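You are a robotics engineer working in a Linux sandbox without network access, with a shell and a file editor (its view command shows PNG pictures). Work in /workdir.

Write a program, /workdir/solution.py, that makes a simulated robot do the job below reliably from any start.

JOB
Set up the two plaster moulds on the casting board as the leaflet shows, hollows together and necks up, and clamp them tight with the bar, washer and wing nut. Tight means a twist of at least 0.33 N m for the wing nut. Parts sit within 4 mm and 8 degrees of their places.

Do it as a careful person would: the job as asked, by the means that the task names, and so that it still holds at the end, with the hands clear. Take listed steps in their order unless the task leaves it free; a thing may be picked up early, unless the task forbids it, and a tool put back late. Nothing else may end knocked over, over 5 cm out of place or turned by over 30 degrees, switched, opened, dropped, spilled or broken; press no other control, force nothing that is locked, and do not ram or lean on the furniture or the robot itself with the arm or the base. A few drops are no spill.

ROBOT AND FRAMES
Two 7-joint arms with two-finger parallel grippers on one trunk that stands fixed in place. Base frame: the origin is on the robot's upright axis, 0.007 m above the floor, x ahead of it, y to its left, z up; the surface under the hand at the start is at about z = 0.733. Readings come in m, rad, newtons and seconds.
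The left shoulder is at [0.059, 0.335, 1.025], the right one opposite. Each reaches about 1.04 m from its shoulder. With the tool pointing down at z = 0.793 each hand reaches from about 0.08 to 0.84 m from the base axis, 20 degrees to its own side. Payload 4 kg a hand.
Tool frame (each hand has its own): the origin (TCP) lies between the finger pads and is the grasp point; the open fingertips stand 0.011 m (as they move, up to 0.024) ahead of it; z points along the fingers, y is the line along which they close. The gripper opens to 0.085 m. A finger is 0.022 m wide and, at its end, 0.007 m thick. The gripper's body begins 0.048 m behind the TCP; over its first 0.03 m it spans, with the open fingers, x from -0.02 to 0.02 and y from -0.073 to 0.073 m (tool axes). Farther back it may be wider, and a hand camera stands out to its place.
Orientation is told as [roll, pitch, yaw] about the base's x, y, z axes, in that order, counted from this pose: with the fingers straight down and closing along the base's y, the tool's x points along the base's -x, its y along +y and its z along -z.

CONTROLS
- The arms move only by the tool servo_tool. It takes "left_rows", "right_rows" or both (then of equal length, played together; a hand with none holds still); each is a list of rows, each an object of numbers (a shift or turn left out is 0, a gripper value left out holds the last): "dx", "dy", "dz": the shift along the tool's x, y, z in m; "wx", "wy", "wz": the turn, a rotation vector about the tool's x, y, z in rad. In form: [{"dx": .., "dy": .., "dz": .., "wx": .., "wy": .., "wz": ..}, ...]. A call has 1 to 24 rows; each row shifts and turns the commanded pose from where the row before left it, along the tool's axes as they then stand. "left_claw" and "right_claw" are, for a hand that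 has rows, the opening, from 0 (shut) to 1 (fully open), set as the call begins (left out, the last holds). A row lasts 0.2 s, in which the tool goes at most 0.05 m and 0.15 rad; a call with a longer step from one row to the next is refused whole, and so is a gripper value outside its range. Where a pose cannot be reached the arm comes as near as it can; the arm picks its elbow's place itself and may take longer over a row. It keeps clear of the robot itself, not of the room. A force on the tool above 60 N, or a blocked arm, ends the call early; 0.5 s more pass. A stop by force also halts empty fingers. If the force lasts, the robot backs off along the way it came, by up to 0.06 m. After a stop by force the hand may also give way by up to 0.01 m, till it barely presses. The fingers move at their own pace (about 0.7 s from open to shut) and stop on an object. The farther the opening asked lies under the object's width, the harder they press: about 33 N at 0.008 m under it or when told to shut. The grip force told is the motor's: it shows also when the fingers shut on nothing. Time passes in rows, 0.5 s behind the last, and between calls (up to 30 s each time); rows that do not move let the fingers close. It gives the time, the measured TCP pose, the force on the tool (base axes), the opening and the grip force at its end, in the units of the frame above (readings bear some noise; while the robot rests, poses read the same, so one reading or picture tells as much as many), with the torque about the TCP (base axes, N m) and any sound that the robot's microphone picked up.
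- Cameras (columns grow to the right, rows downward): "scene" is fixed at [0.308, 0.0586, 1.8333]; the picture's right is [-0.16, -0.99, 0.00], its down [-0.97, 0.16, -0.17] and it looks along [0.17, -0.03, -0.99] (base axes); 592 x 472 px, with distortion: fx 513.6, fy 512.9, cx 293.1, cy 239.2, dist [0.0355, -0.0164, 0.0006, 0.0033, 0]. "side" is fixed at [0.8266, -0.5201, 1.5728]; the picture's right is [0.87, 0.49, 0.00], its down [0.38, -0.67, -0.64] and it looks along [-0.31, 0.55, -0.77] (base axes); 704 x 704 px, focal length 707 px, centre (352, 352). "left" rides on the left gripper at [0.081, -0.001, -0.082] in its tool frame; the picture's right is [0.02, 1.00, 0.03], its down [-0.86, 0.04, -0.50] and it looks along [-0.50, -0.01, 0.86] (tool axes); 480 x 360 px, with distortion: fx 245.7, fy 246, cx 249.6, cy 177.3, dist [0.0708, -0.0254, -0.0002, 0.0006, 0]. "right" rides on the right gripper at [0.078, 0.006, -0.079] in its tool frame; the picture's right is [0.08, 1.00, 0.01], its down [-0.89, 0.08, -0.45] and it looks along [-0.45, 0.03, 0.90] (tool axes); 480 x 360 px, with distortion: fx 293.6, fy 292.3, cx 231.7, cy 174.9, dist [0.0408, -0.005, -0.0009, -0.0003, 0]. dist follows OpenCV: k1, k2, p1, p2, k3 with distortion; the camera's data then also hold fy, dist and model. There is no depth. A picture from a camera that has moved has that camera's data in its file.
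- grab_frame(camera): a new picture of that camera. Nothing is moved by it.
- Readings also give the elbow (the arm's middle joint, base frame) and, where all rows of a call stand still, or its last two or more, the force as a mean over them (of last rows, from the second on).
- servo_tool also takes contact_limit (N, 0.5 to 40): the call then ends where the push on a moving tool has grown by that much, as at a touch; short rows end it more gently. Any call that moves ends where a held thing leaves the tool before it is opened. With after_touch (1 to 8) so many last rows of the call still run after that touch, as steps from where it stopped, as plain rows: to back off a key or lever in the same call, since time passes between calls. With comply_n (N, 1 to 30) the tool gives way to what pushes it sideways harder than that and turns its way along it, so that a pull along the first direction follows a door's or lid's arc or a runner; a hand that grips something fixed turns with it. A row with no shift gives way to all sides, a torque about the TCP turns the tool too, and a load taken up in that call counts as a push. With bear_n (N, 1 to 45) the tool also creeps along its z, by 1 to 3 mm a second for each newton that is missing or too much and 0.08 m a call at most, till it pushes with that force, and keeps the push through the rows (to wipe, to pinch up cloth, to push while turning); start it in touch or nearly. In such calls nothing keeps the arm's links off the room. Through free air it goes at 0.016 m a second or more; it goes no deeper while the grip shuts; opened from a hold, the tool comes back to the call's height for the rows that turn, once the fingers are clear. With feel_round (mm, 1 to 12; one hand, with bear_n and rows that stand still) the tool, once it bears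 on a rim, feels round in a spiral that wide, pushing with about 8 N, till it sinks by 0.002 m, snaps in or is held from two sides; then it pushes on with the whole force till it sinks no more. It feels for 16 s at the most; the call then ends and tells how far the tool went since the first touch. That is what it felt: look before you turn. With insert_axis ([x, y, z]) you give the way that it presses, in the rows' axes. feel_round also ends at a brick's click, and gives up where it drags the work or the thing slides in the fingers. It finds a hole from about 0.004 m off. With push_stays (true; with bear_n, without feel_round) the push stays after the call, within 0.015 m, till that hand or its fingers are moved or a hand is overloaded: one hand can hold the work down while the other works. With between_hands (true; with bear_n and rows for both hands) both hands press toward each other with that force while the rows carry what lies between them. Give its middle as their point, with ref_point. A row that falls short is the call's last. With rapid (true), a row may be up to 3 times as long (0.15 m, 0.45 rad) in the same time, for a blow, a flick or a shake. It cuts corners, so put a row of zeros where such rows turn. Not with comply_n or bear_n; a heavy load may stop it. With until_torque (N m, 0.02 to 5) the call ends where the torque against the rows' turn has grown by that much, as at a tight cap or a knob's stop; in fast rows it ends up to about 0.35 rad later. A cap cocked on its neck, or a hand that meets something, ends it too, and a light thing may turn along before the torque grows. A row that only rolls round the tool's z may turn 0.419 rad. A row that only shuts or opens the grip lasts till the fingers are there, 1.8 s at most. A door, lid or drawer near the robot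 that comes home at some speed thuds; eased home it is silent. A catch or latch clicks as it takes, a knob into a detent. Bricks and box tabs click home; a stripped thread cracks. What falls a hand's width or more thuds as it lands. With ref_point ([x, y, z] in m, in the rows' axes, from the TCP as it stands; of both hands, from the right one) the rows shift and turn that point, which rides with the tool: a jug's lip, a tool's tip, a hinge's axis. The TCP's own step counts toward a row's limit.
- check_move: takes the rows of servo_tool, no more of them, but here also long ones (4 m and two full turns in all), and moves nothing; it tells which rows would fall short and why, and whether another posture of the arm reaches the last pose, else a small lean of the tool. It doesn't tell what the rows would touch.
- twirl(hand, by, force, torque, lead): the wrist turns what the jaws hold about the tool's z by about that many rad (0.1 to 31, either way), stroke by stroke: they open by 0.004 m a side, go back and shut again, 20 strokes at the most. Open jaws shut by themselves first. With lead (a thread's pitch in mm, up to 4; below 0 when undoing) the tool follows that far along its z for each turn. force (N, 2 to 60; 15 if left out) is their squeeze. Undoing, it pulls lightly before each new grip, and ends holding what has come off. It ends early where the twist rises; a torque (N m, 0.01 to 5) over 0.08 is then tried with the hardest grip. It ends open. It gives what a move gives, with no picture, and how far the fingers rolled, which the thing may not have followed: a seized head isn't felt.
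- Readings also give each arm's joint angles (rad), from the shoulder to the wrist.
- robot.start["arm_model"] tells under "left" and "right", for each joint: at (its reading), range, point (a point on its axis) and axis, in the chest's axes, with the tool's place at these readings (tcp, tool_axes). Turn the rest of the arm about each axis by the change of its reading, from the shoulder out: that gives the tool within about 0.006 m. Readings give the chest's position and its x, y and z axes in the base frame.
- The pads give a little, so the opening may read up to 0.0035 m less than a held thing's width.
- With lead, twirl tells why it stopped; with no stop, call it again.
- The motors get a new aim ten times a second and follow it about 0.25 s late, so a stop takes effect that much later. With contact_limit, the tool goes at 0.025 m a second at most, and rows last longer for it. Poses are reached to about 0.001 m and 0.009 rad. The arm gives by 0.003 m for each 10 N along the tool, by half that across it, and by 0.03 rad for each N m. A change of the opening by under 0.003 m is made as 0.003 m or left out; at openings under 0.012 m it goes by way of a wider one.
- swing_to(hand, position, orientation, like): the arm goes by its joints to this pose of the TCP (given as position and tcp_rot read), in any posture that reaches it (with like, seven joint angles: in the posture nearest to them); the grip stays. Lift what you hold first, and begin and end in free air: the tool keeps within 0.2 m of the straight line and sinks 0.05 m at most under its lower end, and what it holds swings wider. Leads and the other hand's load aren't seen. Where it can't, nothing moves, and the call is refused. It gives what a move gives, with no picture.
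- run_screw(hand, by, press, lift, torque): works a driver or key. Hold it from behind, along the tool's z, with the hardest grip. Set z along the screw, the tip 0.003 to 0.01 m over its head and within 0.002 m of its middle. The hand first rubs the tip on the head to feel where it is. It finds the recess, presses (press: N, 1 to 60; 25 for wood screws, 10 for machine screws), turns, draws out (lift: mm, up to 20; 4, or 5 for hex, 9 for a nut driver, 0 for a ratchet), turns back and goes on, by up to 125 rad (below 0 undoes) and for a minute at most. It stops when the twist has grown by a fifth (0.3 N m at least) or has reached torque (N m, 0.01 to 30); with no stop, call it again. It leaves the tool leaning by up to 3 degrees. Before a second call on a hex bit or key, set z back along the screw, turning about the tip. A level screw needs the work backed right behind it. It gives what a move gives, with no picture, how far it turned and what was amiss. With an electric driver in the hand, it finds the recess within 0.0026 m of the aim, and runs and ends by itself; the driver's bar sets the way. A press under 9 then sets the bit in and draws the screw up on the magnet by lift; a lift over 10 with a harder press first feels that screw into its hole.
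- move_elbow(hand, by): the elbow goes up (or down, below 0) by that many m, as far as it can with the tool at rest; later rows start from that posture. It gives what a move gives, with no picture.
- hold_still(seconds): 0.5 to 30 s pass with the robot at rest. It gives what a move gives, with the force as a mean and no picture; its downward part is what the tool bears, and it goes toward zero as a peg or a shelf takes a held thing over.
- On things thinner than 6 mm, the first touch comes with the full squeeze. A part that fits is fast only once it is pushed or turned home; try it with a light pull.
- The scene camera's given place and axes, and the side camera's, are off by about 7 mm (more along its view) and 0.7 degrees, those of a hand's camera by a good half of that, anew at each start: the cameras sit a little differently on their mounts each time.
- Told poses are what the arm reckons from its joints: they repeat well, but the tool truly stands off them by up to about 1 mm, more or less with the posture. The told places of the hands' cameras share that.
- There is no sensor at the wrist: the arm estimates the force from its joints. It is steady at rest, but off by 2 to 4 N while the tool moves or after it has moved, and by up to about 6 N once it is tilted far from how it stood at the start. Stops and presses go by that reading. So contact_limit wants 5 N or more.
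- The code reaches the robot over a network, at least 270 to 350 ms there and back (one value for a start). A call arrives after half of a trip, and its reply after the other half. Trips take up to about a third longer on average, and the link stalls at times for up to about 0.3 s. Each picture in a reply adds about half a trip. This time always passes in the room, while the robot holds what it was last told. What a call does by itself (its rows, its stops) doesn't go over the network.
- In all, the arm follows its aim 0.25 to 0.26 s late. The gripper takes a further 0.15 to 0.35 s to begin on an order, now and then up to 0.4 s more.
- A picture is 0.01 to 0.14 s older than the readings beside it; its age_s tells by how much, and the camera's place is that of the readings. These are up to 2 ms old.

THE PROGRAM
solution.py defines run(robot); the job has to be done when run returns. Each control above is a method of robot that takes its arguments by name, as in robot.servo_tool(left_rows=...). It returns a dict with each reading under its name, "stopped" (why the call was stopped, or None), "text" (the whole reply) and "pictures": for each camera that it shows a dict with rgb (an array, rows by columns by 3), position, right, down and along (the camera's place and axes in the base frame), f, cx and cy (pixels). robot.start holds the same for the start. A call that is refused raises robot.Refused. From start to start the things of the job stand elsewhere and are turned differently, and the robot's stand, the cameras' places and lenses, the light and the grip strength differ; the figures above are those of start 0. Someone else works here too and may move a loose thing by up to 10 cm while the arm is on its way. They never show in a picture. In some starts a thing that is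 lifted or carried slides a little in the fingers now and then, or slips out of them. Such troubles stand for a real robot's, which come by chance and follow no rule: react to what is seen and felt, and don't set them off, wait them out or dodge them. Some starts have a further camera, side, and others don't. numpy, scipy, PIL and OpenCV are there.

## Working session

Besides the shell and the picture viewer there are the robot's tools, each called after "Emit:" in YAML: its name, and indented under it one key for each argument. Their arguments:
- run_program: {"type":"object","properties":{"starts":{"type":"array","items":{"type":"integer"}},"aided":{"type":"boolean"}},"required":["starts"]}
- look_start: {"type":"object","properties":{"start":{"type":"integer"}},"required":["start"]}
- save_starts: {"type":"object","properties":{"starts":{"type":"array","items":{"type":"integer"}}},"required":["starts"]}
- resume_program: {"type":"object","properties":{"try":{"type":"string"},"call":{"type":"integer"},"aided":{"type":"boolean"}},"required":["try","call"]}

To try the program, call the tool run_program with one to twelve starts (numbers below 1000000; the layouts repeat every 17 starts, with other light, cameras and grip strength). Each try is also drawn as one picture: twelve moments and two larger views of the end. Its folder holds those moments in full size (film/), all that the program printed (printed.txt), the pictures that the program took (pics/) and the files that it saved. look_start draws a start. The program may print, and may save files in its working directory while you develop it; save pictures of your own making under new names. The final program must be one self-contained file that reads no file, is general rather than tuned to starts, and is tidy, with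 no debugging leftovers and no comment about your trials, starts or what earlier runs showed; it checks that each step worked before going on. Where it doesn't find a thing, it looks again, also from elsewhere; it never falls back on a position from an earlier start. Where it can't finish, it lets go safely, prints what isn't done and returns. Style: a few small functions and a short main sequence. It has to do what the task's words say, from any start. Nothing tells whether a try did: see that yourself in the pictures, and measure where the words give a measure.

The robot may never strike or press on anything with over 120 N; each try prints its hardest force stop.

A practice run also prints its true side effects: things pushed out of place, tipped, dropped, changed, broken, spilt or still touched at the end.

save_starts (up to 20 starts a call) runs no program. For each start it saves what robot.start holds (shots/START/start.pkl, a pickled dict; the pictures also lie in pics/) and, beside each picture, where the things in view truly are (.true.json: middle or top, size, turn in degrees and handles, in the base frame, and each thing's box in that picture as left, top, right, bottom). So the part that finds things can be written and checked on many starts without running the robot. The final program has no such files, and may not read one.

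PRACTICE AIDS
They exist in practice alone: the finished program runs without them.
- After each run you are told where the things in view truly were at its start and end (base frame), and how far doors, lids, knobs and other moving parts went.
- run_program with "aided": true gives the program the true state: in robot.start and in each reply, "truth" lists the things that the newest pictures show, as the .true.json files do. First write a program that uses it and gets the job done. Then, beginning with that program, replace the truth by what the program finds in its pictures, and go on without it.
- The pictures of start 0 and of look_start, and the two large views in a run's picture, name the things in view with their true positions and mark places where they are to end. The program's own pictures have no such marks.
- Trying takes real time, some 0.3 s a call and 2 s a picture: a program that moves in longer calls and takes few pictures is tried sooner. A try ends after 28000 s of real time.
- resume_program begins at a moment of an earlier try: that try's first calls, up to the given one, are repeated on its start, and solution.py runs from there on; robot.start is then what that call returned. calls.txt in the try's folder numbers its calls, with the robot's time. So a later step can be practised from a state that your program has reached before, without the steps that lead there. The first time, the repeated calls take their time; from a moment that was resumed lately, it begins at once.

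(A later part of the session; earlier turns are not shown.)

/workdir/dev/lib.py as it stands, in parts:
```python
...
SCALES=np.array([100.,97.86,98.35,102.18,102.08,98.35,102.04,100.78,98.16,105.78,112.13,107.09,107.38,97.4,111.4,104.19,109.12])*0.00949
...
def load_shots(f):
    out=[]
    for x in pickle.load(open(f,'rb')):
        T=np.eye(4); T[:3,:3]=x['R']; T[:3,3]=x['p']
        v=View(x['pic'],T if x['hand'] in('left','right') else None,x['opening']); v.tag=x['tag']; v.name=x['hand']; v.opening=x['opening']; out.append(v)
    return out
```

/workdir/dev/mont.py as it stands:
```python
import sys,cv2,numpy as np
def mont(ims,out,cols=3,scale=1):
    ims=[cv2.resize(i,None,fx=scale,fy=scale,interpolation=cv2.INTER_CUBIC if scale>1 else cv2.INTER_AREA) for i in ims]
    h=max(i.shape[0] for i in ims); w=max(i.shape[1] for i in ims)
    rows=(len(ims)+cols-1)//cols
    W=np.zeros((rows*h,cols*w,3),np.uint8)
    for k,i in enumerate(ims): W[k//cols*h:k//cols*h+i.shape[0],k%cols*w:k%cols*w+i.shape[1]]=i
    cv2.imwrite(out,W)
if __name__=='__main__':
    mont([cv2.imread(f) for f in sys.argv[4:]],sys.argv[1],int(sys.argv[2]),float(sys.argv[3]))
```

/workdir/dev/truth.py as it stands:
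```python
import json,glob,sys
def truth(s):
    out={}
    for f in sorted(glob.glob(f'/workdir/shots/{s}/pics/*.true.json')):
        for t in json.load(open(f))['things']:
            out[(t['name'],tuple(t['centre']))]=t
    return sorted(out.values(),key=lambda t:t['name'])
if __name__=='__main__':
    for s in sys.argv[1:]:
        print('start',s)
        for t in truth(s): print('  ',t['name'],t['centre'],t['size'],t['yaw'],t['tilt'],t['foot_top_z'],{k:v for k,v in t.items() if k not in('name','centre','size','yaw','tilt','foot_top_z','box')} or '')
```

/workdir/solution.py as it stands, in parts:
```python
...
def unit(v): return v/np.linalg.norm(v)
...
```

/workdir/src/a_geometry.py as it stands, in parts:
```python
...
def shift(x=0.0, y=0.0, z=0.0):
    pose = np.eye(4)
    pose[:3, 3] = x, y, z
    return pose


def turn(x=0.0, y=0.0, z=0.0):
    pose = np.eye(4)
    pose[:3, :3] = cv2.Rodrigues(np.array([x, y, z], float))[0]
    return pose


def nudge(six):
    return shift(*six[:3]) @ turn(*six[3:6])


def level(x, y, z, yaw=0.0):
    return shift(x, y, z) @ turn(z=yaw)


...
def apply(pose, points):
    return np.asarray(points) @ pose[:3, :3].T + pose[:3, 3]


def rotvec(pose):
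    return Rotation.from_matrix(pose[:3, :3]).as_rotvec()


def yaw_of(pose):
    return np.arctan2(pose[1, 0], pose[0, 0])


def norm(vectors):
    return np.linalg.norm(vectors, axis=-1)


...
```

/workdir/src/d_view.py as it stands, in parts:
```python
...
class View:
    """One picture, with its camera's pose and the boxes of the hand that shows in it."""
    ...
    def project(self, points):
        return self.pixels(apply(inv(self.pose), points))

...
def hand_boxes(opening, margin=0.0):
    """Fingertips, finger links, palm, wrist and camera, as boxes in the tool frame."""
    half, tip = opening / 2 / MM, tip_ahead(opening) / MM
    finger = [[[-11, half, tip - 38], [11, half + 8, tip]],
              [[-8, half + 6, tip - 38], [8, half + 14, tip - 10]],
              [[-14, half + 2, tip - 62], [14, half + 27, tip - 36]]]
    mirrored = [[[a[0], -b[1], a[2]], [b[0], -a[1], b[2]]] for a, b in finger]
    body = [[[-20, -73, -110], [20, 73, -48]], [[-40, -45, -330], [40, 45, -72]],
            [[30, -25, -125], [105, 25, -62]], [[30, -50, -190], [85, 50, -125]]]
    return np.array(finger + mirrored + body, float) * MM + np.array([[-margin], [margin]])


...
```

View /workdir/pics/b.png

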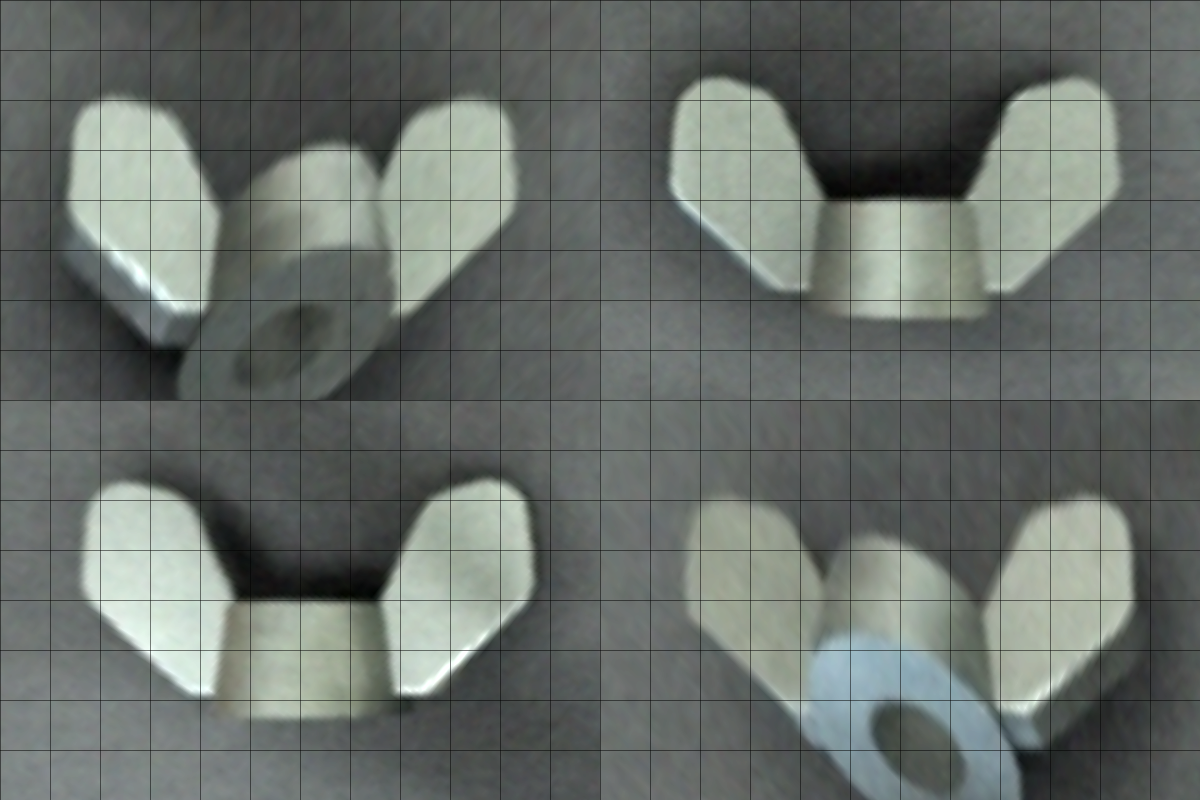

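```bash
cd /workdir
cd dev; python3 - <<'E'
from lib import *
V=load_shots('/workdir/runs/005_start4/shots.pkl'); C=pickle.load(open('cal4.pkl','rb'))
def wire(im,v,boxes,T,z,col=(0,255,0)):
    for b in boxes:
        c=np.array([[b[i,0],b[j,1],b[k,2]] for i in(0,1) for j in(0,1) for k in(0,1)]); u=(v.project(apply(T,c))+.5)*z
        for i in range(8):
            for d in(1,2,4):
                if not i&d: cv2.line(im,tuple(u[i].astype(int)),tuple(u[i+d].astype(int)),col,1)
ims=[]
for v in [v for v in V if v.tag=='claw' and v.name=='left'][:5:2]:
    v.pose=v.told@nudge(C[v.name]); im=cv2.resize((255*(v.rgb[:,:,::-1]/255)**.6).astype(np.uint8),None,fx=1.25,fy=1.25); wire(im,v,hand_boxes(v.opening)[:6],v.tool,1.25); ims.append(im)
for s in (0,3,9):
    St=pickle.load(open(f'/workdir/shots/{s}/start.pkl','rb')); v=View(St['pictures']['side']); im=cv2.resize((255*(v.rgb[:,:,::-1]/255)**.6).astype(np.uint8),None,fx=2,fy=2)
    best=None
    for h in('left','right'):
        T=np.eye(4); T[:3,:3]=Rotation.from_euler('xyz',St[h+'_tcp_rot']).as_matrix()@np.diag([-1,1,-1]); T[:3,3]=St[h+'_position']
        wire(im,v,hand_boxes(0.085),T,2); u=v.project(apply(T,[0,0,-.07]))
        if best is None or norm(u-352)<norm(best-352): best=u
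    ims.append(cv2.getRectSubPix(im,(600,450),tuple(best*2)))
for s in (3,9,16):
    St=pickle.load(open(f'/workdir/shots/{s}/start.pkl','rb')); v=View(St['pictures']['scene']); im=v.rgb[:,:,::-1].copy()
    t=[t for t in truth(s) if t['name']=='leaflet'][0]; P=level(*t['centre'][:2],t['foot_top_z'][0],np.radians(t['yaw']+90))
    u=v.project(apply(P,[[-.0965,-.21,0],[-.0965,.21,0],[.038,.21,.265],[.038,-.21,.265]])); cv2.polylines(im,[u.round().astype(np.int32)],True,(0,255,0))
    u=v.project([[.14,-.45,.87],[.14,.45,.87]]); cv2.polylines(im,[u.round().astype(np.int32)],True,(0,255,0))
    u=v.project([[.25,-.55,.74],[.25,.55,.74],[.8,.55,.74],[.8,-.55,.74]]); cv2.polylines(im,[u.round().astype(np.int32)],True,(0,0,255)); ims.append(im)
mont(ims,'/workdir/pics/a.png',3)
E
```

```text
(no output)
```

View /workdir/pics/a.png

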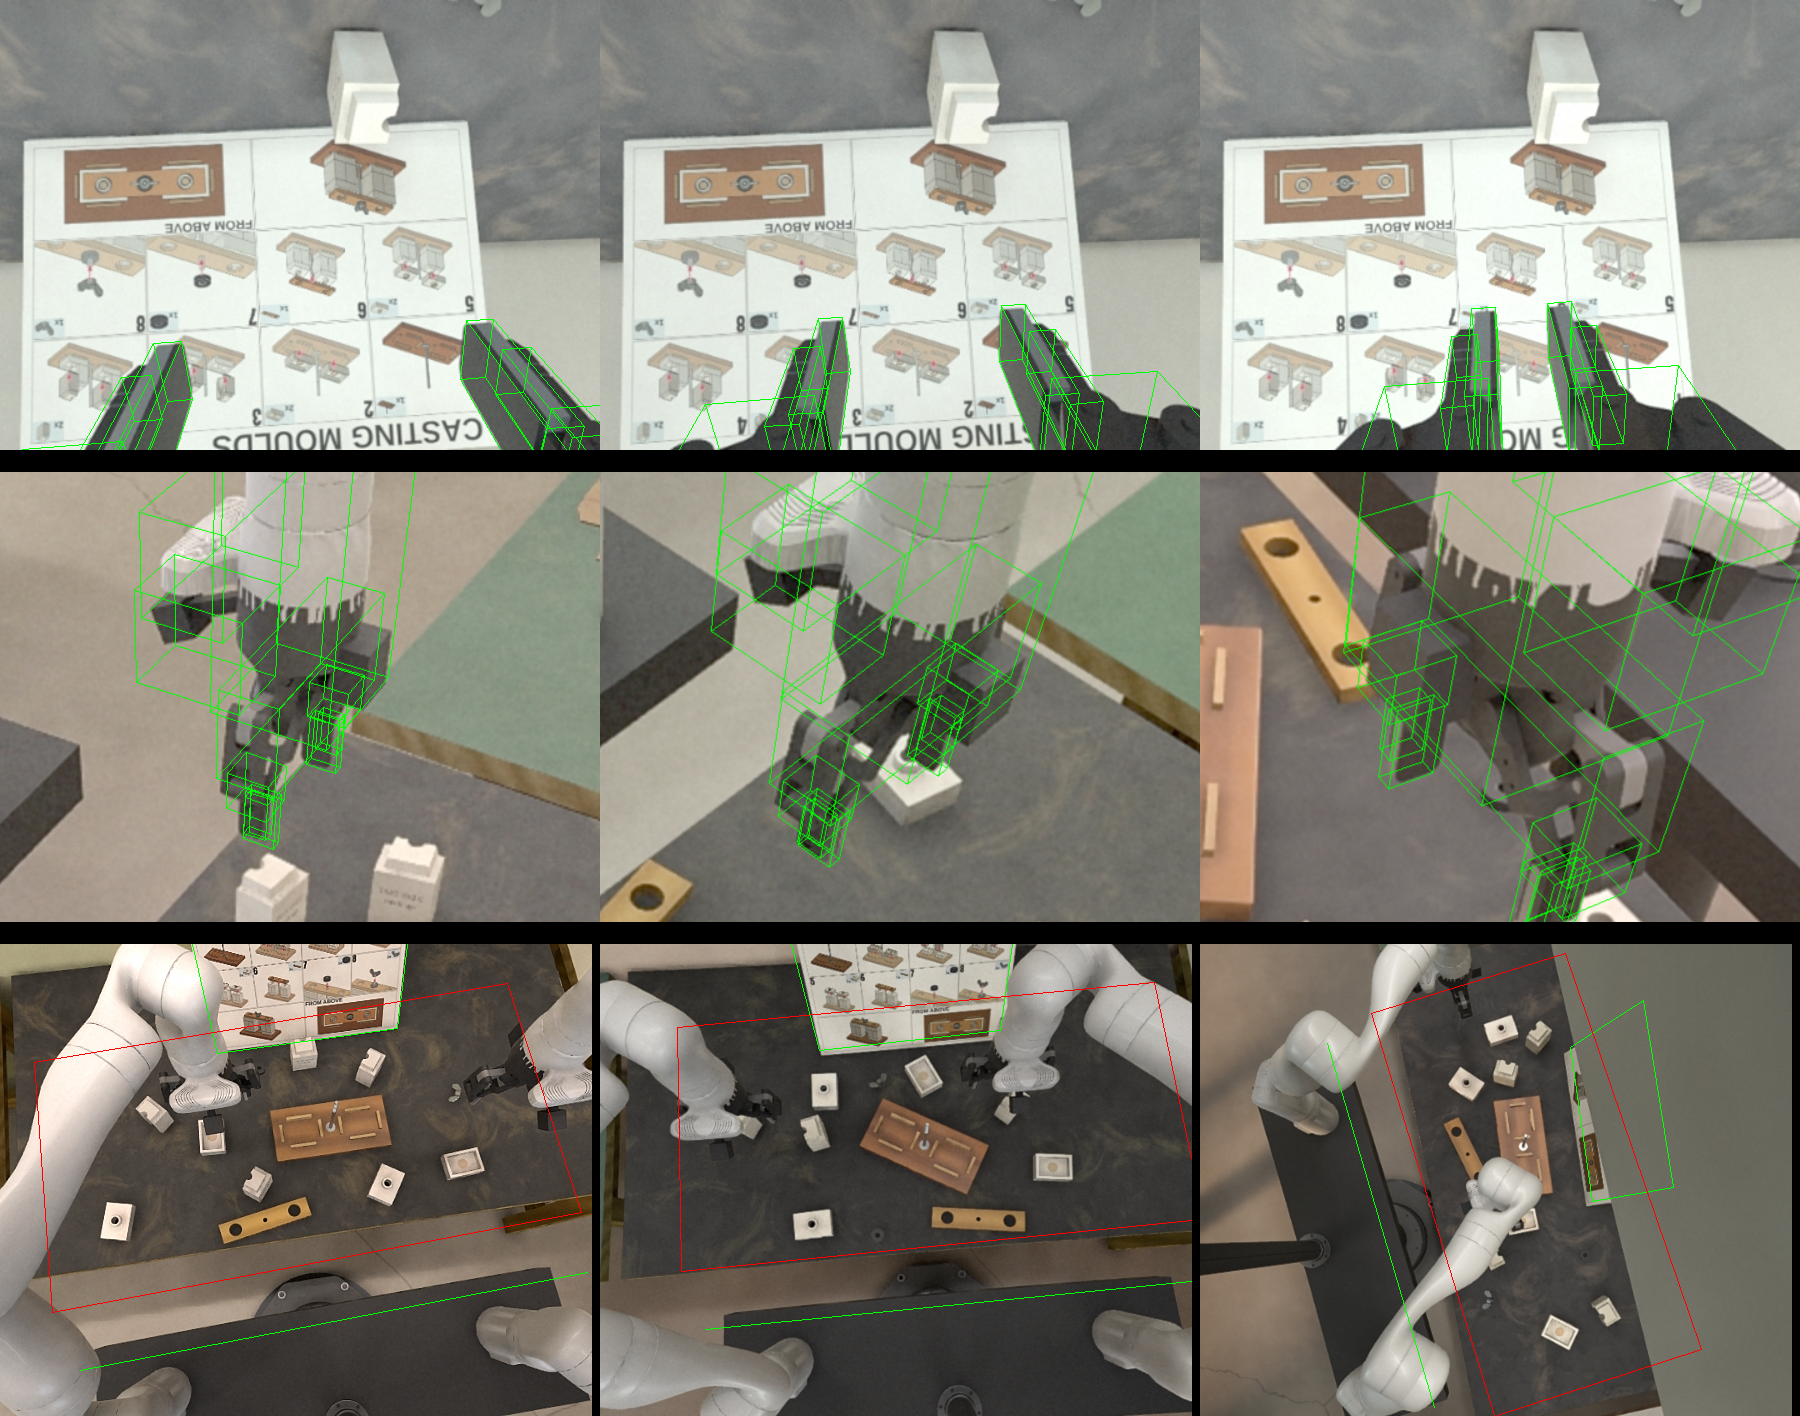

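```bash
cd /workdir; python3 dev/mont.py pics/a.png 6 0.54 $(for s in 10 11 12 13 14 15 17 34 51 18 35 22 39 27 44 31 48 32 1000 2001 3002 40003 50004 600005; do echo shots/$s/pics/000_scene.png; done); python3 -c "
import pickle,glob
print([(int(f.split('/')[1]),pickle.load(open(f,'rb'))['pictures']['scene']['position'].round(1).tolist()) for f in glob.glob('shots/*/start.pkl')])"
```

```text
[(3, [0.2, 0.1, 1.8]), (600005, [0.2, -0.1, 1.8]), (39, [0.3, -0.0, 1.8]), (8, [0.3, 0.1, 1.8]), (5, [0.2, -0.1, 1.7]), (17, [0.2, 0.2, 1.8]), (35, [0.2, 0.0, 1.7]), (3002, [0.1, 0.1, 1.8]), (27, [0.3, 0.1, 1.8]), (1000, [0.7, -0.3, 1.8]), (9, [0.2, 0.1, 1.8]), (48, [0.1, -0.0, 1.8]), (2, [0.2, -0.1, 1.8]), (11, [0.1, -0.1, 1.8]), (13, [0.2, 0.3, 1.8]), (800007, [0.3, -0.1, 1.8]), (6, [0.4, -0.0, 1.8]), (2001, [0.4, -0.7, 1.4]), (14, [0.7, -0.3, 2.2]), (700006, [0.4, -0.1, 1.9]), (51, [0.3, 0.1, 1.8]), (7, [0.2, -0.1, 1.8]), (0, [0.3, 0.1, 1.8]), (31, [0.2, 0.0, 1.9]), (44, [0.2, -0.0, 1.8]), (50004, [0.3, 0.0, 1.8]), (22, [0.2, -0.0, 1.8]), (10, [0.0, 0.0, 2.1]), (40003, [0.3, -0.0, 1.8]), (18, [0.2, 0.1, 1.7]), (15, [0.1, 0.2, 1.8]), (32, [0.6, -0.0, 2.2]), (12, [0.2, 0.2, 1.8]), (16, [0.4, -0.1, 2.2]), (4, [0.2, -0.1, 1.8]), (1, [0.2, 0.0, 1.7]), (34, [0.8, -0.0, 1.8])]
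```

View /workdir/pics/a.png

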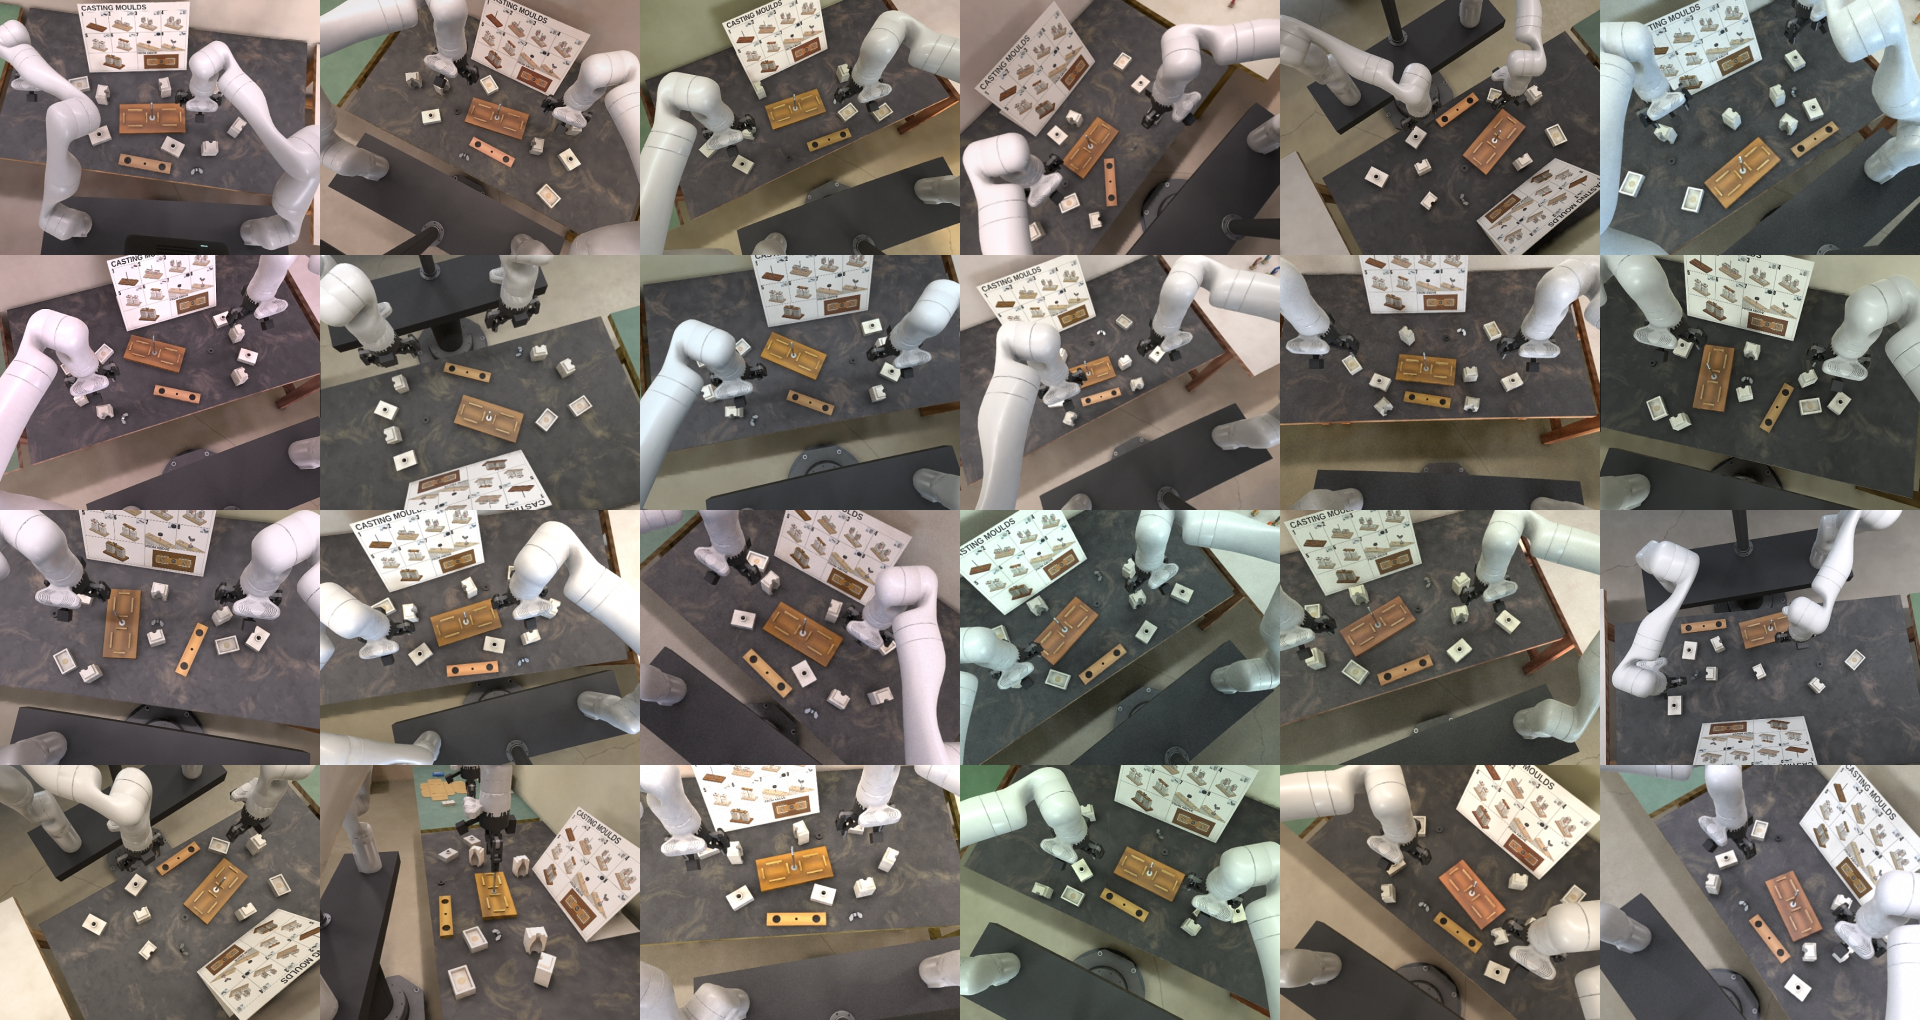

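```bash
cd /workdir; cat > src/f_arm.py <<'E'
# ---------------------------------------------------------------- the arms

DOWN = np.diag([-1.0, 1.0, -1.0, 1.0])
UPPER_ARM, FOREARM, HAND = 0.4208, 0.3143, 0.3095


class Arm:
    def __init__(self, robot, name):
        self.robot, self.name = robot, name
        self.side = 1 if name == "left" else -1
        self.shoulder = np.add(robot.start["chest position"], robot.start["arm_model"][name]["point"][1])
        self.correction = np.eye(4)
        self.read(robot.start)

    def read(self, reply):
        """Takes in a reply's readings; the commanded pose is taken to be the measured one."""
        self.pose = shift(*reply[self.name + "_position"])
        self.pose[:3, :3] = Rotation.from_euler("xyz", reply[self.name + "_tcp_rot"]).as_matrix() @ DOWN[:3, :3]
        self.aim = self.pose.copy()
        self.opening = reply[self.name + "_opening"]
        self.joints = reply[self.name + "_joint angles"]
        self.reply = reply

    def call(self, control, **arguments):
        self.read(getattr(self.robot, control)(hand=self.name, **arguments))

    def forearm(self, pose):
        """The wrist's distance from the shoulder and, with the elbow up, the forearm's direction in tool axes."""
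        wrist = apply(pose, [0, 0, -HAND]) - self.shoulder
        span, way = norm(wrist), unit(wrist)
        along = (UPPER_ARM ** 2 - FOREARM ** 2 + span ** 2) / (2 * span)
        elbow = along * way + np.sqrt(max(UPPER_ARM ** 2 - along ** 2, 0)) * unit(UP - way * way[2])
        return span, unit(wrist - elbow) @ pose[:3, :3]

    def twist(self, pose):
        forearm = self.forearm(pose)[1]
        return np.arctan2(forearm[1], forearm[0])

    def reaches(self, pose):
        span, forearm = self.forearm(pose)
        return 0.265 < span < 0.715 and np.cos(1.9) < forearm[2] < np.cos(0.2)

    def leaned(self, pose):
        """The pose, tilted about the TCP as little as brings it within reach."""
        axis = unit(np.cross(UP, pose[:3, 3] - self.shoulder)) @ pose[:3, :3]
        tilted = (pose @ turn(*(axis * angle)) for angle in sorted(np.linspace(-0.7, 0.7, 57), key=abs))
        return next((other for other in tilted if self.reaches(other)), pose)

    def path(self, goal, step, swing):
        """Poses along the straight way to the goal, rolling the way round that the last joint allows."""
        start = self.aim
        tilt = np.cross(start[:3, 2], goal[:3, 2])
        tilt = unit(tilt) * np.arctan2(norm(tilt), start[:3, 2] @ goal[:3, 2]) @ start[:3, :3]
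        way = goal[:3, 3] - start[:3, 3]
        roll = yaw_of(inv(start @ turn(*tilt)) @ goal)

        def poses(count):
            return [shift(*(way * t)) @ start @ turn(*(tilt * t)) @ turn(z=roll * t) for t in np.linspace(0, 1, count + 1)]

        twist = np.unwrap([-self.side * self.joints[6]] + [self.twist(pose) for pose in poses(12)])[-1]
        if abs(twist) > np.pi + (0.3 if abs(roll) < 0.3 else 0):
            roll += 2 * np.pi * np.sign(twist)
        return poses(int(max(norm(way) / step, (norm(tilt) + abs(roll)) / swing)) + 1)

    def move(self, goal, step=0.04, swing=0.145, opening=None, **options):
        """Moves in a straight line; tells whether it got there without a stop."""
        poses = self.path(goal, step, swing)
        steps = [inv(a) @ b for a, b in zip(poses, poses[1:])]
        rows = [dict(zip(("dx", "dy", "dz", "wx", "wy", "wz"), map(float, [*s[:3, 3], *rotvec(s)]))) for s in steps]
        if opening is not None:
            options[self.name + "_claw"] = float(np.clip(opening / 0.085, 0, 1))
        for first in range(0, len(rows), 24):
            self.read(self.robot.servo_tool(**{self.name + "_rows": rows[first:first + 24]}, **options))
            if self.reply["stopped"]:
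                return False
        miss = inv(self.pose) @ goal
        arrived = norm(miss[:3, 3]) < 3 * MM and norm(rotvec(miss)) < 0.03
        if arrived:
            self.aim = self.pose @ nudge(0.5 * np.concatenate([miss[:3, 3], rotvec(miss)]))
        return arrived

    def grip(self, opening):
        self.move(self.aim, opening=opening)

    def look(self):
        picture = self.robot.grab_frame(camera=self.name)["pictures"][self.name]
        return View(picture, self.pose, self.opening, self.correction)


E
sed -i 's/\[\[30, -25, -125\], \[105, 25, -62\]\]/[[30, -22, -125], [103, 22, -72]]/' src/d_view.py
cat src/*.py > solution.py; cat >> solution.py <<'E'
import pickle
def run(robot):
    np.set_printoptions(precision=3,suppress=True,linewidth=200)
    A=[Arm(robot,h) for h in ('left','right')]; shots=[]; T={}
    def note(tr):
        for t in tr: T[(t['name'],round(t['centre'][0]*25),round(t['centre'][1]*25))]=t
    note(robot.start['truth'])
    def shot(a,tag):
        r=robot.grab_frame(camera=a.name); note(r['truth']); shots.append(dict(hand=a.name,p=a.pose[:3,3],R=a.pose[:3,:3],pic=r['pictures'][a.name],tag=tag,opening=a.opening,truth=r['truth']))
    def go(a,P):
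        if not a.move(a.leaned(P)): print('MISS',a.name,P[:3,3],a.pose[:3,3],a.joints,[l for l in a.reply['text'].split('\n') if 'reach' in l],a.reply['stopped'])
    def up(a,z): go(a,shift(z=z-a.pose[2,3])@a.pose)
    for a in A:
        up(a,1.05); go(a,level(.33,.42*a.side,1.05,.25*a.side)@DOWN); shot(a,'survey')
    for a in A:
        for x,y,w in ((.33,.13,0),(.57,.10,0),(.57,.42,.2)):
            go(a,level(x,y*a.side,1.05,w*a.side)@turn(y=-.15 if x>.5 else 0)@DOWN); shot(a,'survey')
        go(a,level(.33,.55*a.side,1.05,1.0*a.side)@DOWN)
    B=[t for t in T.values() if t['name']=='casting board'][0]; z0=B['foot_top_z'][0]; c=np.array(B['centre'])
    things=list(T.values())
    for a in A:
        az=np.arctan2(c[1]-a.shoulder[1],c[0]-a.shoulder[0])
        for k,tilt in ((1.1,0.2),(np.pi,0.0),(5.2,0.2)):
            go(a,level(c[0],c[1],z0+.235,az+k*a.side)@turn(y=tilt)@DOWN); shot(a,'calib')
        print(a.name,a.reply[a.name+'_elbow']); a.call('move_elbow',by=0.2); print(a.reply[a.name+'_elbow'],a.joints)
        done=set()
        for t in things:
            p=np.array(t['centre'])
            if t['name'] in done or t['name'] in('leaflet','casting board') or p[1]*a.side<0: continue
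            done.add(t['name']); yaw=np.radians(t['yaw']+(90 if t['name']=='wing nut' else 0))
            if (np.cos(yaw)<0)==(p[0]>0.6): yaw+=np.pi
            go(a,level(p[0],p[1],z0+.235,yaw)@DOWN); go(a,level(p[0],p[1],z0+.125,yaw)@DOWN); shot(a,t['name']); up(a,z0+.235)
        go(a,level(.33,.55*a.side,1.05,2.0*a.side)@DOWN)
    pickle.dump(shots,open('shots.pkl','wb'))
E
```

```text
(no output)
```

Emit:
run_program:
  starts: [1,3,5,15,18,27]
  aided: true

```text
start 1: the program ran to its end; ended at 141 s after 72 calls; force stops 0; side effects: none; picture: runs/006_start1/film.png
truly, at the start (base frame, m): casting board middle [0.556, 0.094, 0.831], turned -94.0 degrees; mould foot middle [0.567, 0.399, 0.761], turned -141.0 degrees; mould collar middle [0.494, 0.275, 0.765], turned -109.0 degrees; mould half middle [0.388, 0.243, 0.789], turned 48.0 degrees; mould half middle [0.691, 0.181, 0.789], turned 142.0 degrees; mould foot middle [0.744, -0.178, 0.761], turned -155.0 degrees; mould collar middle [0.514, -0.248, 0.765], turned -64.0 degrees; mould half middle [0.41, -0.086, 0.789], turned -8.0 degrees; mould half middle [0.528, -0.081, 0.789], turned -172.0 degrees; clamp bar middle [0.43, 0.083, 0.756], turned -97.0 degrees; thrust washer middle [0.707, 0.016, 0.753], turned 77.0 degrees; wing nut middle [0.741, -0.05, 0.756], turned -121.0 degrees
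truly, at the end (base frame, m): casting board middle [0.556, 0.094, 0.831], turned -94.0 degrees; mould foot middle [0.567, 0.399, 0.761], turned -141.0 degrees; mould collar middle [0.494, 0.275, 0.765], turned -109.0 degrees; mould half middle [0.388, 0.243, 0.789], turned 48.0 degrees; mould half middle [0.691, 0.181, 0.789], turned 142.0 degrees; mould foot middle [0.744, -0.178, 0.761], turned -155.0 degrees; mould collar middle [0.514, -0.248, 0.765], turned -64.0 degrees; mould half middle [0.41, -0.086, 0.789], turned -8.0 degrees; mould half middle [0.528, -0.081, 0.789], turned -172.0 degrees; clamp bar middle [0.43, 0.083, 0.756], turned -97.0 degrees; thrust washer middle [0.707, 0.016, 0.753], turned 77.0 degrees; wing nut middle [0.741, -0.05, 0.756], turned -121.0 degrees
MISS left [0.57 0.42 1.05] [0.57  0.323 1.05 ] [-3.054, -0.382, -2.983, 1.382, -0.04, 1.232, 3.06] ['left hand out of reach, approached as far as the arm can: row 7 (row 7: joint 1, 7 at its end (1 is at the shoulder); short by 0.025 m and 0.017 rad)'] None
MISS left [0.556 0.094 0.984] [0.556 0.097 0.986] [-2.557, -0.754, -2.512, 1.052, -0.552, 1.604, 2.456] [] None
left [0.2511, 0.0101, 1.2201]
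[0.2661, 0.137, 1.337] [-2.45, -0.728, -2.723, 1.049, -0.087, 1.489, -1.955]
right [0.3202, -0.0998, 1.262]
[0.3202, -0.0998, 1.262] [0.74, 0.976, -0.192, 0.518, 0.328, 1.689, -2.164]

start 3: the program ran to its end; ended at 147 s after 75 calls; force stops 0; side effects: none; picture: runs/006_start3/film.png
truly, at the start (base frame, m): casting board middle [0.529, -0.079, 0.822], turned -91.0 degrees; mould foot middle [0.553, 0.176, 0.75], turned -4.0 degrees; mould collar middle [0.404, 0.391, 0.754], turned 165.0 degrees; mould half middle [0.695, -0.049, 0.778], turned 180.0 degrees; mould half middle [0.612, 0.284, 0.778], turned -49.0 degrees; mould foot middle [0.402, -0.341, 0.75], turned 93.0 degrees; mould collar middle [0.385, -0.172, 0.754], turned -35.0 degrees; mould half middle [0.426, 0.094, 0.778], turned -129.0 degrees; mould half middle [0.64, -0.186, 0.778], turned -129.0 degrees; clamp bar middle [0.355, 0.092, 0.744], turned -82.0 degrees; thrust washer middle [0.697, 0.05, 0.741], turned 40.0 degrees; wing nut middle [0.563, -0.369, 0.744], turned 153.0 degrees; leaflet middle [0.843, -0.069, 0.87], turned -92.0 degrees
truly, at the end (base frame, m): casting board middle [0.529, -0.079, 0.822], turned -91.0 degrees; mould foot middle [0.553, 0.176, 0.75], turned -4.0 degrees; mould collar middle [0.404, 0.391, 0.754], turned 165.0 degrees; mould half middle [0.695, -0.049, 0.778], turned 180.0 degrees; mould half middle [0.612, 0.284, 0.778], turned -49.0 degrees; mould foot middle [0.402, -0.341, 0.75], turned 93.0 degrees; mould collar middle [0.385, -0.172, 0.754], turned -35.0 degrees; mould half middle [0.426, 0.094, 0.778], turned -129.0 degrees; mould half middle [0.64, -0.186, 0.778], turned -129.0 degrees; clamp bar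 middle [0.355, 0.092, 0.744], turned -82.0 degrees; thrust washer middle [0.697, 0.05, 0.741], turned 40.0 degrees; wing nut middle [0.563, -0.369, 0.744], turned 153.0 degrees
MISS left [0.57 0.42 1.05] [0.57  0.328 1.05 ] [-3.061, -0.382, -2.985, 1.381, -0.035, 1.232, 3.061] ['left hand out of reach, approached as far as the arm can: row 6 (row 6: joint 1, 7 at its end (1 is at the shoulder); short by 0.012 m and 0.017 rad)'] None
left [0.2379, -0.0039, 1.2101]
[0.265, 0.0531, 1.267] [-2.258, -0.951, -2.709, 0.628, -0.164, 1.682, -1.953]
right [0.271, -0.1751, 1.354]
[0.271, -0.1751, 1.354] [0.654, 0.67, 0.136, 1.159, 0.086, 1.426, -2.122]

start 5: the program ran to its end; ended at 136 s after 72 calls; force stops 0; side effects: none; picture: runs/006_start5/film.png
truly, at the start (base frame, m): casting board middle [0.483, 0.185, 0.819], turned -174.0 degrees; mould foot middle [0.328, 0.347, 0.749], turned 39.0 degrees; mould collar middle [0.569, 0.327, 0.753], turned -7.0 degrees; mould half middle [0.443, 0.06, 0.777], turned -154.0 degrees; mould half middle [0.299, 0.246, 0.777], turned -140.0 degrees; mould foot middle [0.459, -0.173, 0.749], turned -68.0 degrees; mould collar middle [0.495, -0.27, 0.753], turned -26.0 degrees; mould half middle [0.547, -0.142, 0.777], turned -144.0 degrees; mould half middle [0.604, 0.073, 0.777], turned -3.0 degrees; clamp bar middle [0.429, -0.061, 0.743], turned 163.0 degrees; thrust washer middle [0.484, 0.422, 0.741], turned -36.0 degrees; wing nut middle [0.504, 0.067, 0.743], turned -90.0 degrees; leaflet middle [0.792, 0.143, 0.87], turned -91.0 degrees
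truly, at the end (base frame, m): casting board middle [0.483, 0.185, 0.819], turned -174.0 degrees; mould foot middle [0.328, 0.347, 0.749], turned 39.0 degrees; mould collar middle [0.569, 0.327, 0.753], turned -7.0 degrees; mould half middle [0.443, 0.06, 0.777], turned -154.0 degrees; mould half middle [0.299, 0.246, 0.777], turned -140.0 degrees; mould foot middle [0.459, -0.173, 0.749], turned -68.0 degrees; mould collar middle [0.495, -0.27, 0.753], turned -26.0 degrees; mould half middle [0.547, -0.142, 0.777], turned -144.0 degrees; mould half middle [0.604, 0.073, 0.777], turned -3.0 degrees; clamp bar middle [0.429, -0.061, 0.743], turned 163.0 degrees; thrust washer middle [0.484, 0.422, 0.741], turned -36.0 degrees; wing nut middle [0.504, 0.067, 0.743], turned -90.0 degrees; number twelve tile middle [0.41, -0.835, 0.764], turned -85.0 degrees
MISS left [0.57 0.42 1.05] [0.569 0.323 1.051] [-3.063, -0.38, -2.99, 1.382, -0.047, 1.234, 3.068] ['left hand out of reach, approached as far as the arm can: row 6 (row 6: joint 1, 7 at its end (1 is at the shoulder); short by 0.018 m and 0.0 rad)'] None
left [0.2149, -0.0128, 1.213]
[0.2209, 0.2219, 1.399] [-2.641, -0.473, -2.981, 1.508, 0.113, 1.265, -2.114]
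right [0.2749, -0.0591, 1.2639]
[0.276, -0.059, 1.2639] [0.915, 0.969, -0.199, 0.578, 0.34, 1.593, -2.201]

start 15: the program ran to its end; ended at 137 s after 65 calls; force stops 0; side effects: none; picture: runs/006_start15/film.png
truly, at the start (base frame, m): casting board middle [0.337, 0.053, 0.823], turned 95.0 degrees; mould foot middle [0.532, 0.381, 0.749], turned 127.0 degrees; mould collar middle [0.372, -0.301, 0.753], turned 163.0 degrees; mould half middle [0.609, 0.195, 0.778], turned -55.0 degrees; mould half middle [0.515, -0.026, 0.778], turned 105.0 degrees; mould foot middle [0.36, 0.245, 0.749], turned -49.0 degrees; mould collar middle [0.586, -0.391, 0.753], turned 173.0 degrees; mould half middle [0.372, -0.178, 0.778], turned -75.0 degrees; mould half middle [0.489, -0.22, 0.778], turned 80.0 degrees; clamp bar middle [0.276, -0.229, 0.743], turned -93.0 degrees; thrust washer middle [0.524, 0.233, 0.74], turned -140.0 degrees; wing nut middle [0.479, -0.296, 0.743], turned -44.0 degrees; leaflet middle [0.796, -0.094, 0.869], turned -96.0 degrees
truly, at the end (base frame, m): casting board middle [0.337, 0.053, 0.823], turned 95.0 degrees; mould foot middle [0.532, 0.381, 0.749], turned 127.0 degrees; mould collar middle [0.372, -0.301, 0.753], turned 163.0 degrees; mould half middle [0.609, 0.195, 0.778], turned -55.0 degrees; mould half middle [0.515, -0.026, 0.778], turned 105.0 degrees; mould foot middle [0.36, 0.245, 0.749], turned -49.0 degrees; mould collar middle [0.586, -0.391, 0.753], turned 173.0 degrees; mould half middle [0.372, -0.178, 0.778], turned -75.0 degrees; mould half middle [0.489, -0.22, 0.778], turned 80.0 degrees; clamp bar middle [0.276, -0.229, 0.743], turned -93.0 degrees; thrust washer middle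 [0.524, 0.233, 0.74], turned -140.0 degrees; wing nut middle [0.479, -0.296, 0.743], turned -44.0 degrees
MISS left [0.57 0.42 1.05] [0.57  0.324 1.049] [-3.063, -0.382, -2.99, 1.384, -0.038, 1.229, 3.065] ['left hand out of reach, approached as far as the arm can: row 7 (row 7: joint 1, 7 at its end (1 is at the shoulder); short by 0.025 m and 0.017 rad)'] None
left [0.0191, 0.064, 1.348]
[0.1058, 0.18, 1.4162] [-1.983, -0.374, -2.726, 1.689, 0.035, 1.197, -2.044]
right [0.0089, 0.045, 1.2088]
[0.0081, 0.0381, 1.222] [1.745, 1.068, 1.712, 1.447, -0.883, 1.7, -1.283]

start 18: the program ran to its end; ended at 136 s after 72 calls; force stops 0; side effects: none; picture: runs/006_start18/film.png
truly, at the start (base frame, m): casting board middle [0.556, 0.094, 0.831], turned -94.0 degrees; mould foot middle [0.567, 0.399, 0.761], turned -141.0 degrees; mould collar middle [0.494, 0.275, 0.765], turned -109.0 degrees; mould half middle [0.388, 0.243, 0.789], turned 48.0 degrees; mould half middle [0.691, 0.181, 0.789], turned 142.0 degrees; mould foot middle [0.744, -0.178, 0.761], turned -155.0 degrees; mould collar middle [0.514, -0.248, 0.765], turned -64.0 degrees; mould half middle [0.41, -0.086, 0.789], turned -8.0 degrees; mould half middle [0.528, -0.081, 0.789], turned -172.0 degrees; clamp bar middle [0.43, 0.083, 0.756], turned -97.0 degrees; thrust washer middle [0.707, 0.016, 0.753], turned 77.0 degrees; wing nut middle [0.741, -0.05, 0.756], turned -121.0 degrees
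truly, at the end (base frame, m): casting board middle [0.556, 0.094, 0.831], turned -94.0 degrees; mould foot middle [0.567, 0.399, 0.761], turned -141.0 degrees; mould collar middle [0.494, 0.275, 0.765], turned -109.0 degrees; mould half middle [0.388, 0.243, 0.789], turned 48.0 degrees; mould half middle [0.691, 0.181, 0.789], turned 142.0 degrees; mould foot middle [0.744, -0.178, 0.761], turned -155.0 degrees; mould collar middle [0.514, -0.248, 0.765], turned -64.0 degrees; mould half middle [0.41, -0.086, 0.789], turned -8.0 degrees; mould half middle [0.528, -0.081, 0.789], turned -172.0 degrees; clamp bar middle [0.43, 0.083, 0.756], turned -97.0 degrees; thrust washer middle [0.707, 0.016, 0.753], turned 77.0 degrees; wing nut middle [0.741, -0.05, 0.756], turned -121.0 degrees
left [0.2891, 0.183, 1.3459]
[0.2891, 0.1838, 1.346] [0.588, 0.702, 0.112, 1.058, 0.098, 1.489, -2.117]
right [0.3219, -0.097, 1.2581]
[0.3212, -0.097, 1.2581] [0.744, 0.986, -0.197, 0.501, 0.34, 1.707, -2.166]

start 27: the program ran to its end; ended at 149 s after 72 calls; force stops 0; side effects: none; picture: runs/006_start27/film.png
truly, at the start (base frame, m): casting board middle [0.495, 0.075, 0.841], turned -86.0 degrees; mould foot middle [0.631, 0.392, 0.762], turned 105.0 degrees; mould collar middle [0.376, -0.014, 0.766], turned 65.0 degrees; mould half middle [0.623, 0.029, 0.793], turned -75.0 degrees; mould half middle [0.578, 0.283, 0.793], turned 84.0 degrees; mould foot middle [0.643, -0.183, 0.762], turned -109.0 degrees; mould collar middle [0.411, 0.285, 0.766], turned -66.0 degrees; mould half middle [0.369, -0.159, 0.793], turned -176.0 degrees; mould half middle [0.462, -0.268, 0.793], turned 54.0 degrees; clamp bar middle [0.303, 0.095, 0.755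], turned -98.0 degrees; thrust washer middle [0.623, -0.042, 0.752], turned -177.0 degrees; wing nut middle [0.284, -0.114, 0.755], turned -81.0 degrees; leaflet middle [0.809, 0.155, 0.88], turned -85.0 degrees
truly, at the end (base frame, m): casting board middle [0.495, 0.075, 0.841], turned -86.0 degrees; mould foot middle [0.631, 0.392, 0.762], turned 105.0 degrees; mould collar middle [0.376, -0.014, 0.766], turned 65.0 degrees; mould half middle [0.623, 0.029, 0.793], turned -75.0 degrees; mould half middle [0.578, 0.283, 0.793], turned 84.0 degrees; mould foot middle [0.643, -0.183, 0.762], turned -109.0 degrees; mould collar middle [0.411, 0.285, 0.766], turned -66.0 degrees; mould half middle [0.369, -0.159, 0.793], turned -176.0 degrees; mould half middle [0.462, -0.268, 0.793], turned 54.0 degrees; clamp bar middle [0.303, 0.095, 0.755], turned -98.0 degrees; thrust washer middle [0.623, -0.042, 0.752], turned -177.0 degrees; wing nut middle [0.284, -0.114, 0.755], turned -81.0 degrees; number twelve tile middle [0.33, -0.825, 0.776], turned -92.0 degrees; number five tile middle [0.323, -0.899, 0.775], turned -92.0 degrees
MISS left [0.495 0.075 0.983] [0.495 0.077 0.983] [3.061, -0.958, 1.669, 1.36, 0.993, 1.712, -1.887] ['left hand out of reach, approached as far as the arm can: row 10 (row 10: joint 1 at its end (1 is at the shoulder); short by 0.002 m and 0.122 rad)'] None
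left [0.401, 0.3451, 1.2721]
[0.401, 0.3451, 1.2721] [3.061, -0.958, 1.669, 1.358, 0.993, 1.71, -1.885]
MISS left [0.623 0.029 0.983] [0.624 0.108 0.982] [3.063, -1.121, 1.609, 0.935, 1.176, 1.803, -2.724] ['left hand out of reach, approached as far as the arm can: row 8 (row 8: joint 1 at its end (1 is at the shoulder); short by 0.006 m and 0.0 rad)'] None
MISS left [0.623 0.029 0.873] [0.625 0.107 0.978] [3.058, -1.143, 1.564, 0.953, 1.222, 1.813, -2.752] ['left hand out of reach, approached as far as the arm can: row 1 (row 1: joint 1 at its end (1 is at the shoulder); short by 0.029 m and 0.0 rad)'] None
right [0.2251, -0.0539, 1.296]
[0.234, -0.065, 1.3012] [1.009, 0.846, 0.475, 0.827, -0.161, 1.604, -1.965]
```

```bash
ls /workdir/runs
```

```text
002_start0
004_start4
005_start4
006_start1
006_start15
006_start18
006_start27
006_start3
006_start5
```

```bash
cd /workdir
python3 - <<'E'
import pickle,glob,numpy as np
np.set_printoptions(precision=1,suppress=True,linewidth=200)
P=[]
for s in sorted(int(f.split('/')[1]) for f in glob.glob('shots/*/start.pkl')):
    S=pickle.load(open(f'shots/{s}/start.pkl','rb'))
    for h in('left','right'):
        q=np.array(S[h+'_joint angles']); P.append(np.abs(np.r_[S[h+'_position'],S[h+'_tcp_rot'],S['chest position']]))
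        if q[1]<0 or q[5]<0 or abs(q[2])>1.5: print(s,h,q,np.array(S[h+'_position'])*100)
print(np.min(P,0)*100,np.max(P,0)*100)
E
```

```text
3 right [-0.8  0.6 -1.5  1.6  0.6  1.5  2.5] [ 44.6 -31.  106. ]
8 left [ 2.3 -0.8  1.4  1.5  0.7  1.7  2.3] [ 45.7  29.5 108. ]
9 left [ 2.3 -0.7  1.8  1.6  0.7  1.4  2.6] [49.6 33.6 99.6]
27 left [ 2.3 -0.8  1.4  1.6  0.8  1.7  2.2] [ 45.4  29.8 105.4]
48 right [-0.7  0.7 -1.5  1.6  0.7  1.5  2.3] [ 46.3 -28.5 101.7]
[ 37.4   3.8  98.    0.    0.    0.    0.    0.  102.5] [ 55.9  44.4 109.5   0.3   0.5   0.4   0.    0.  102.5]
```

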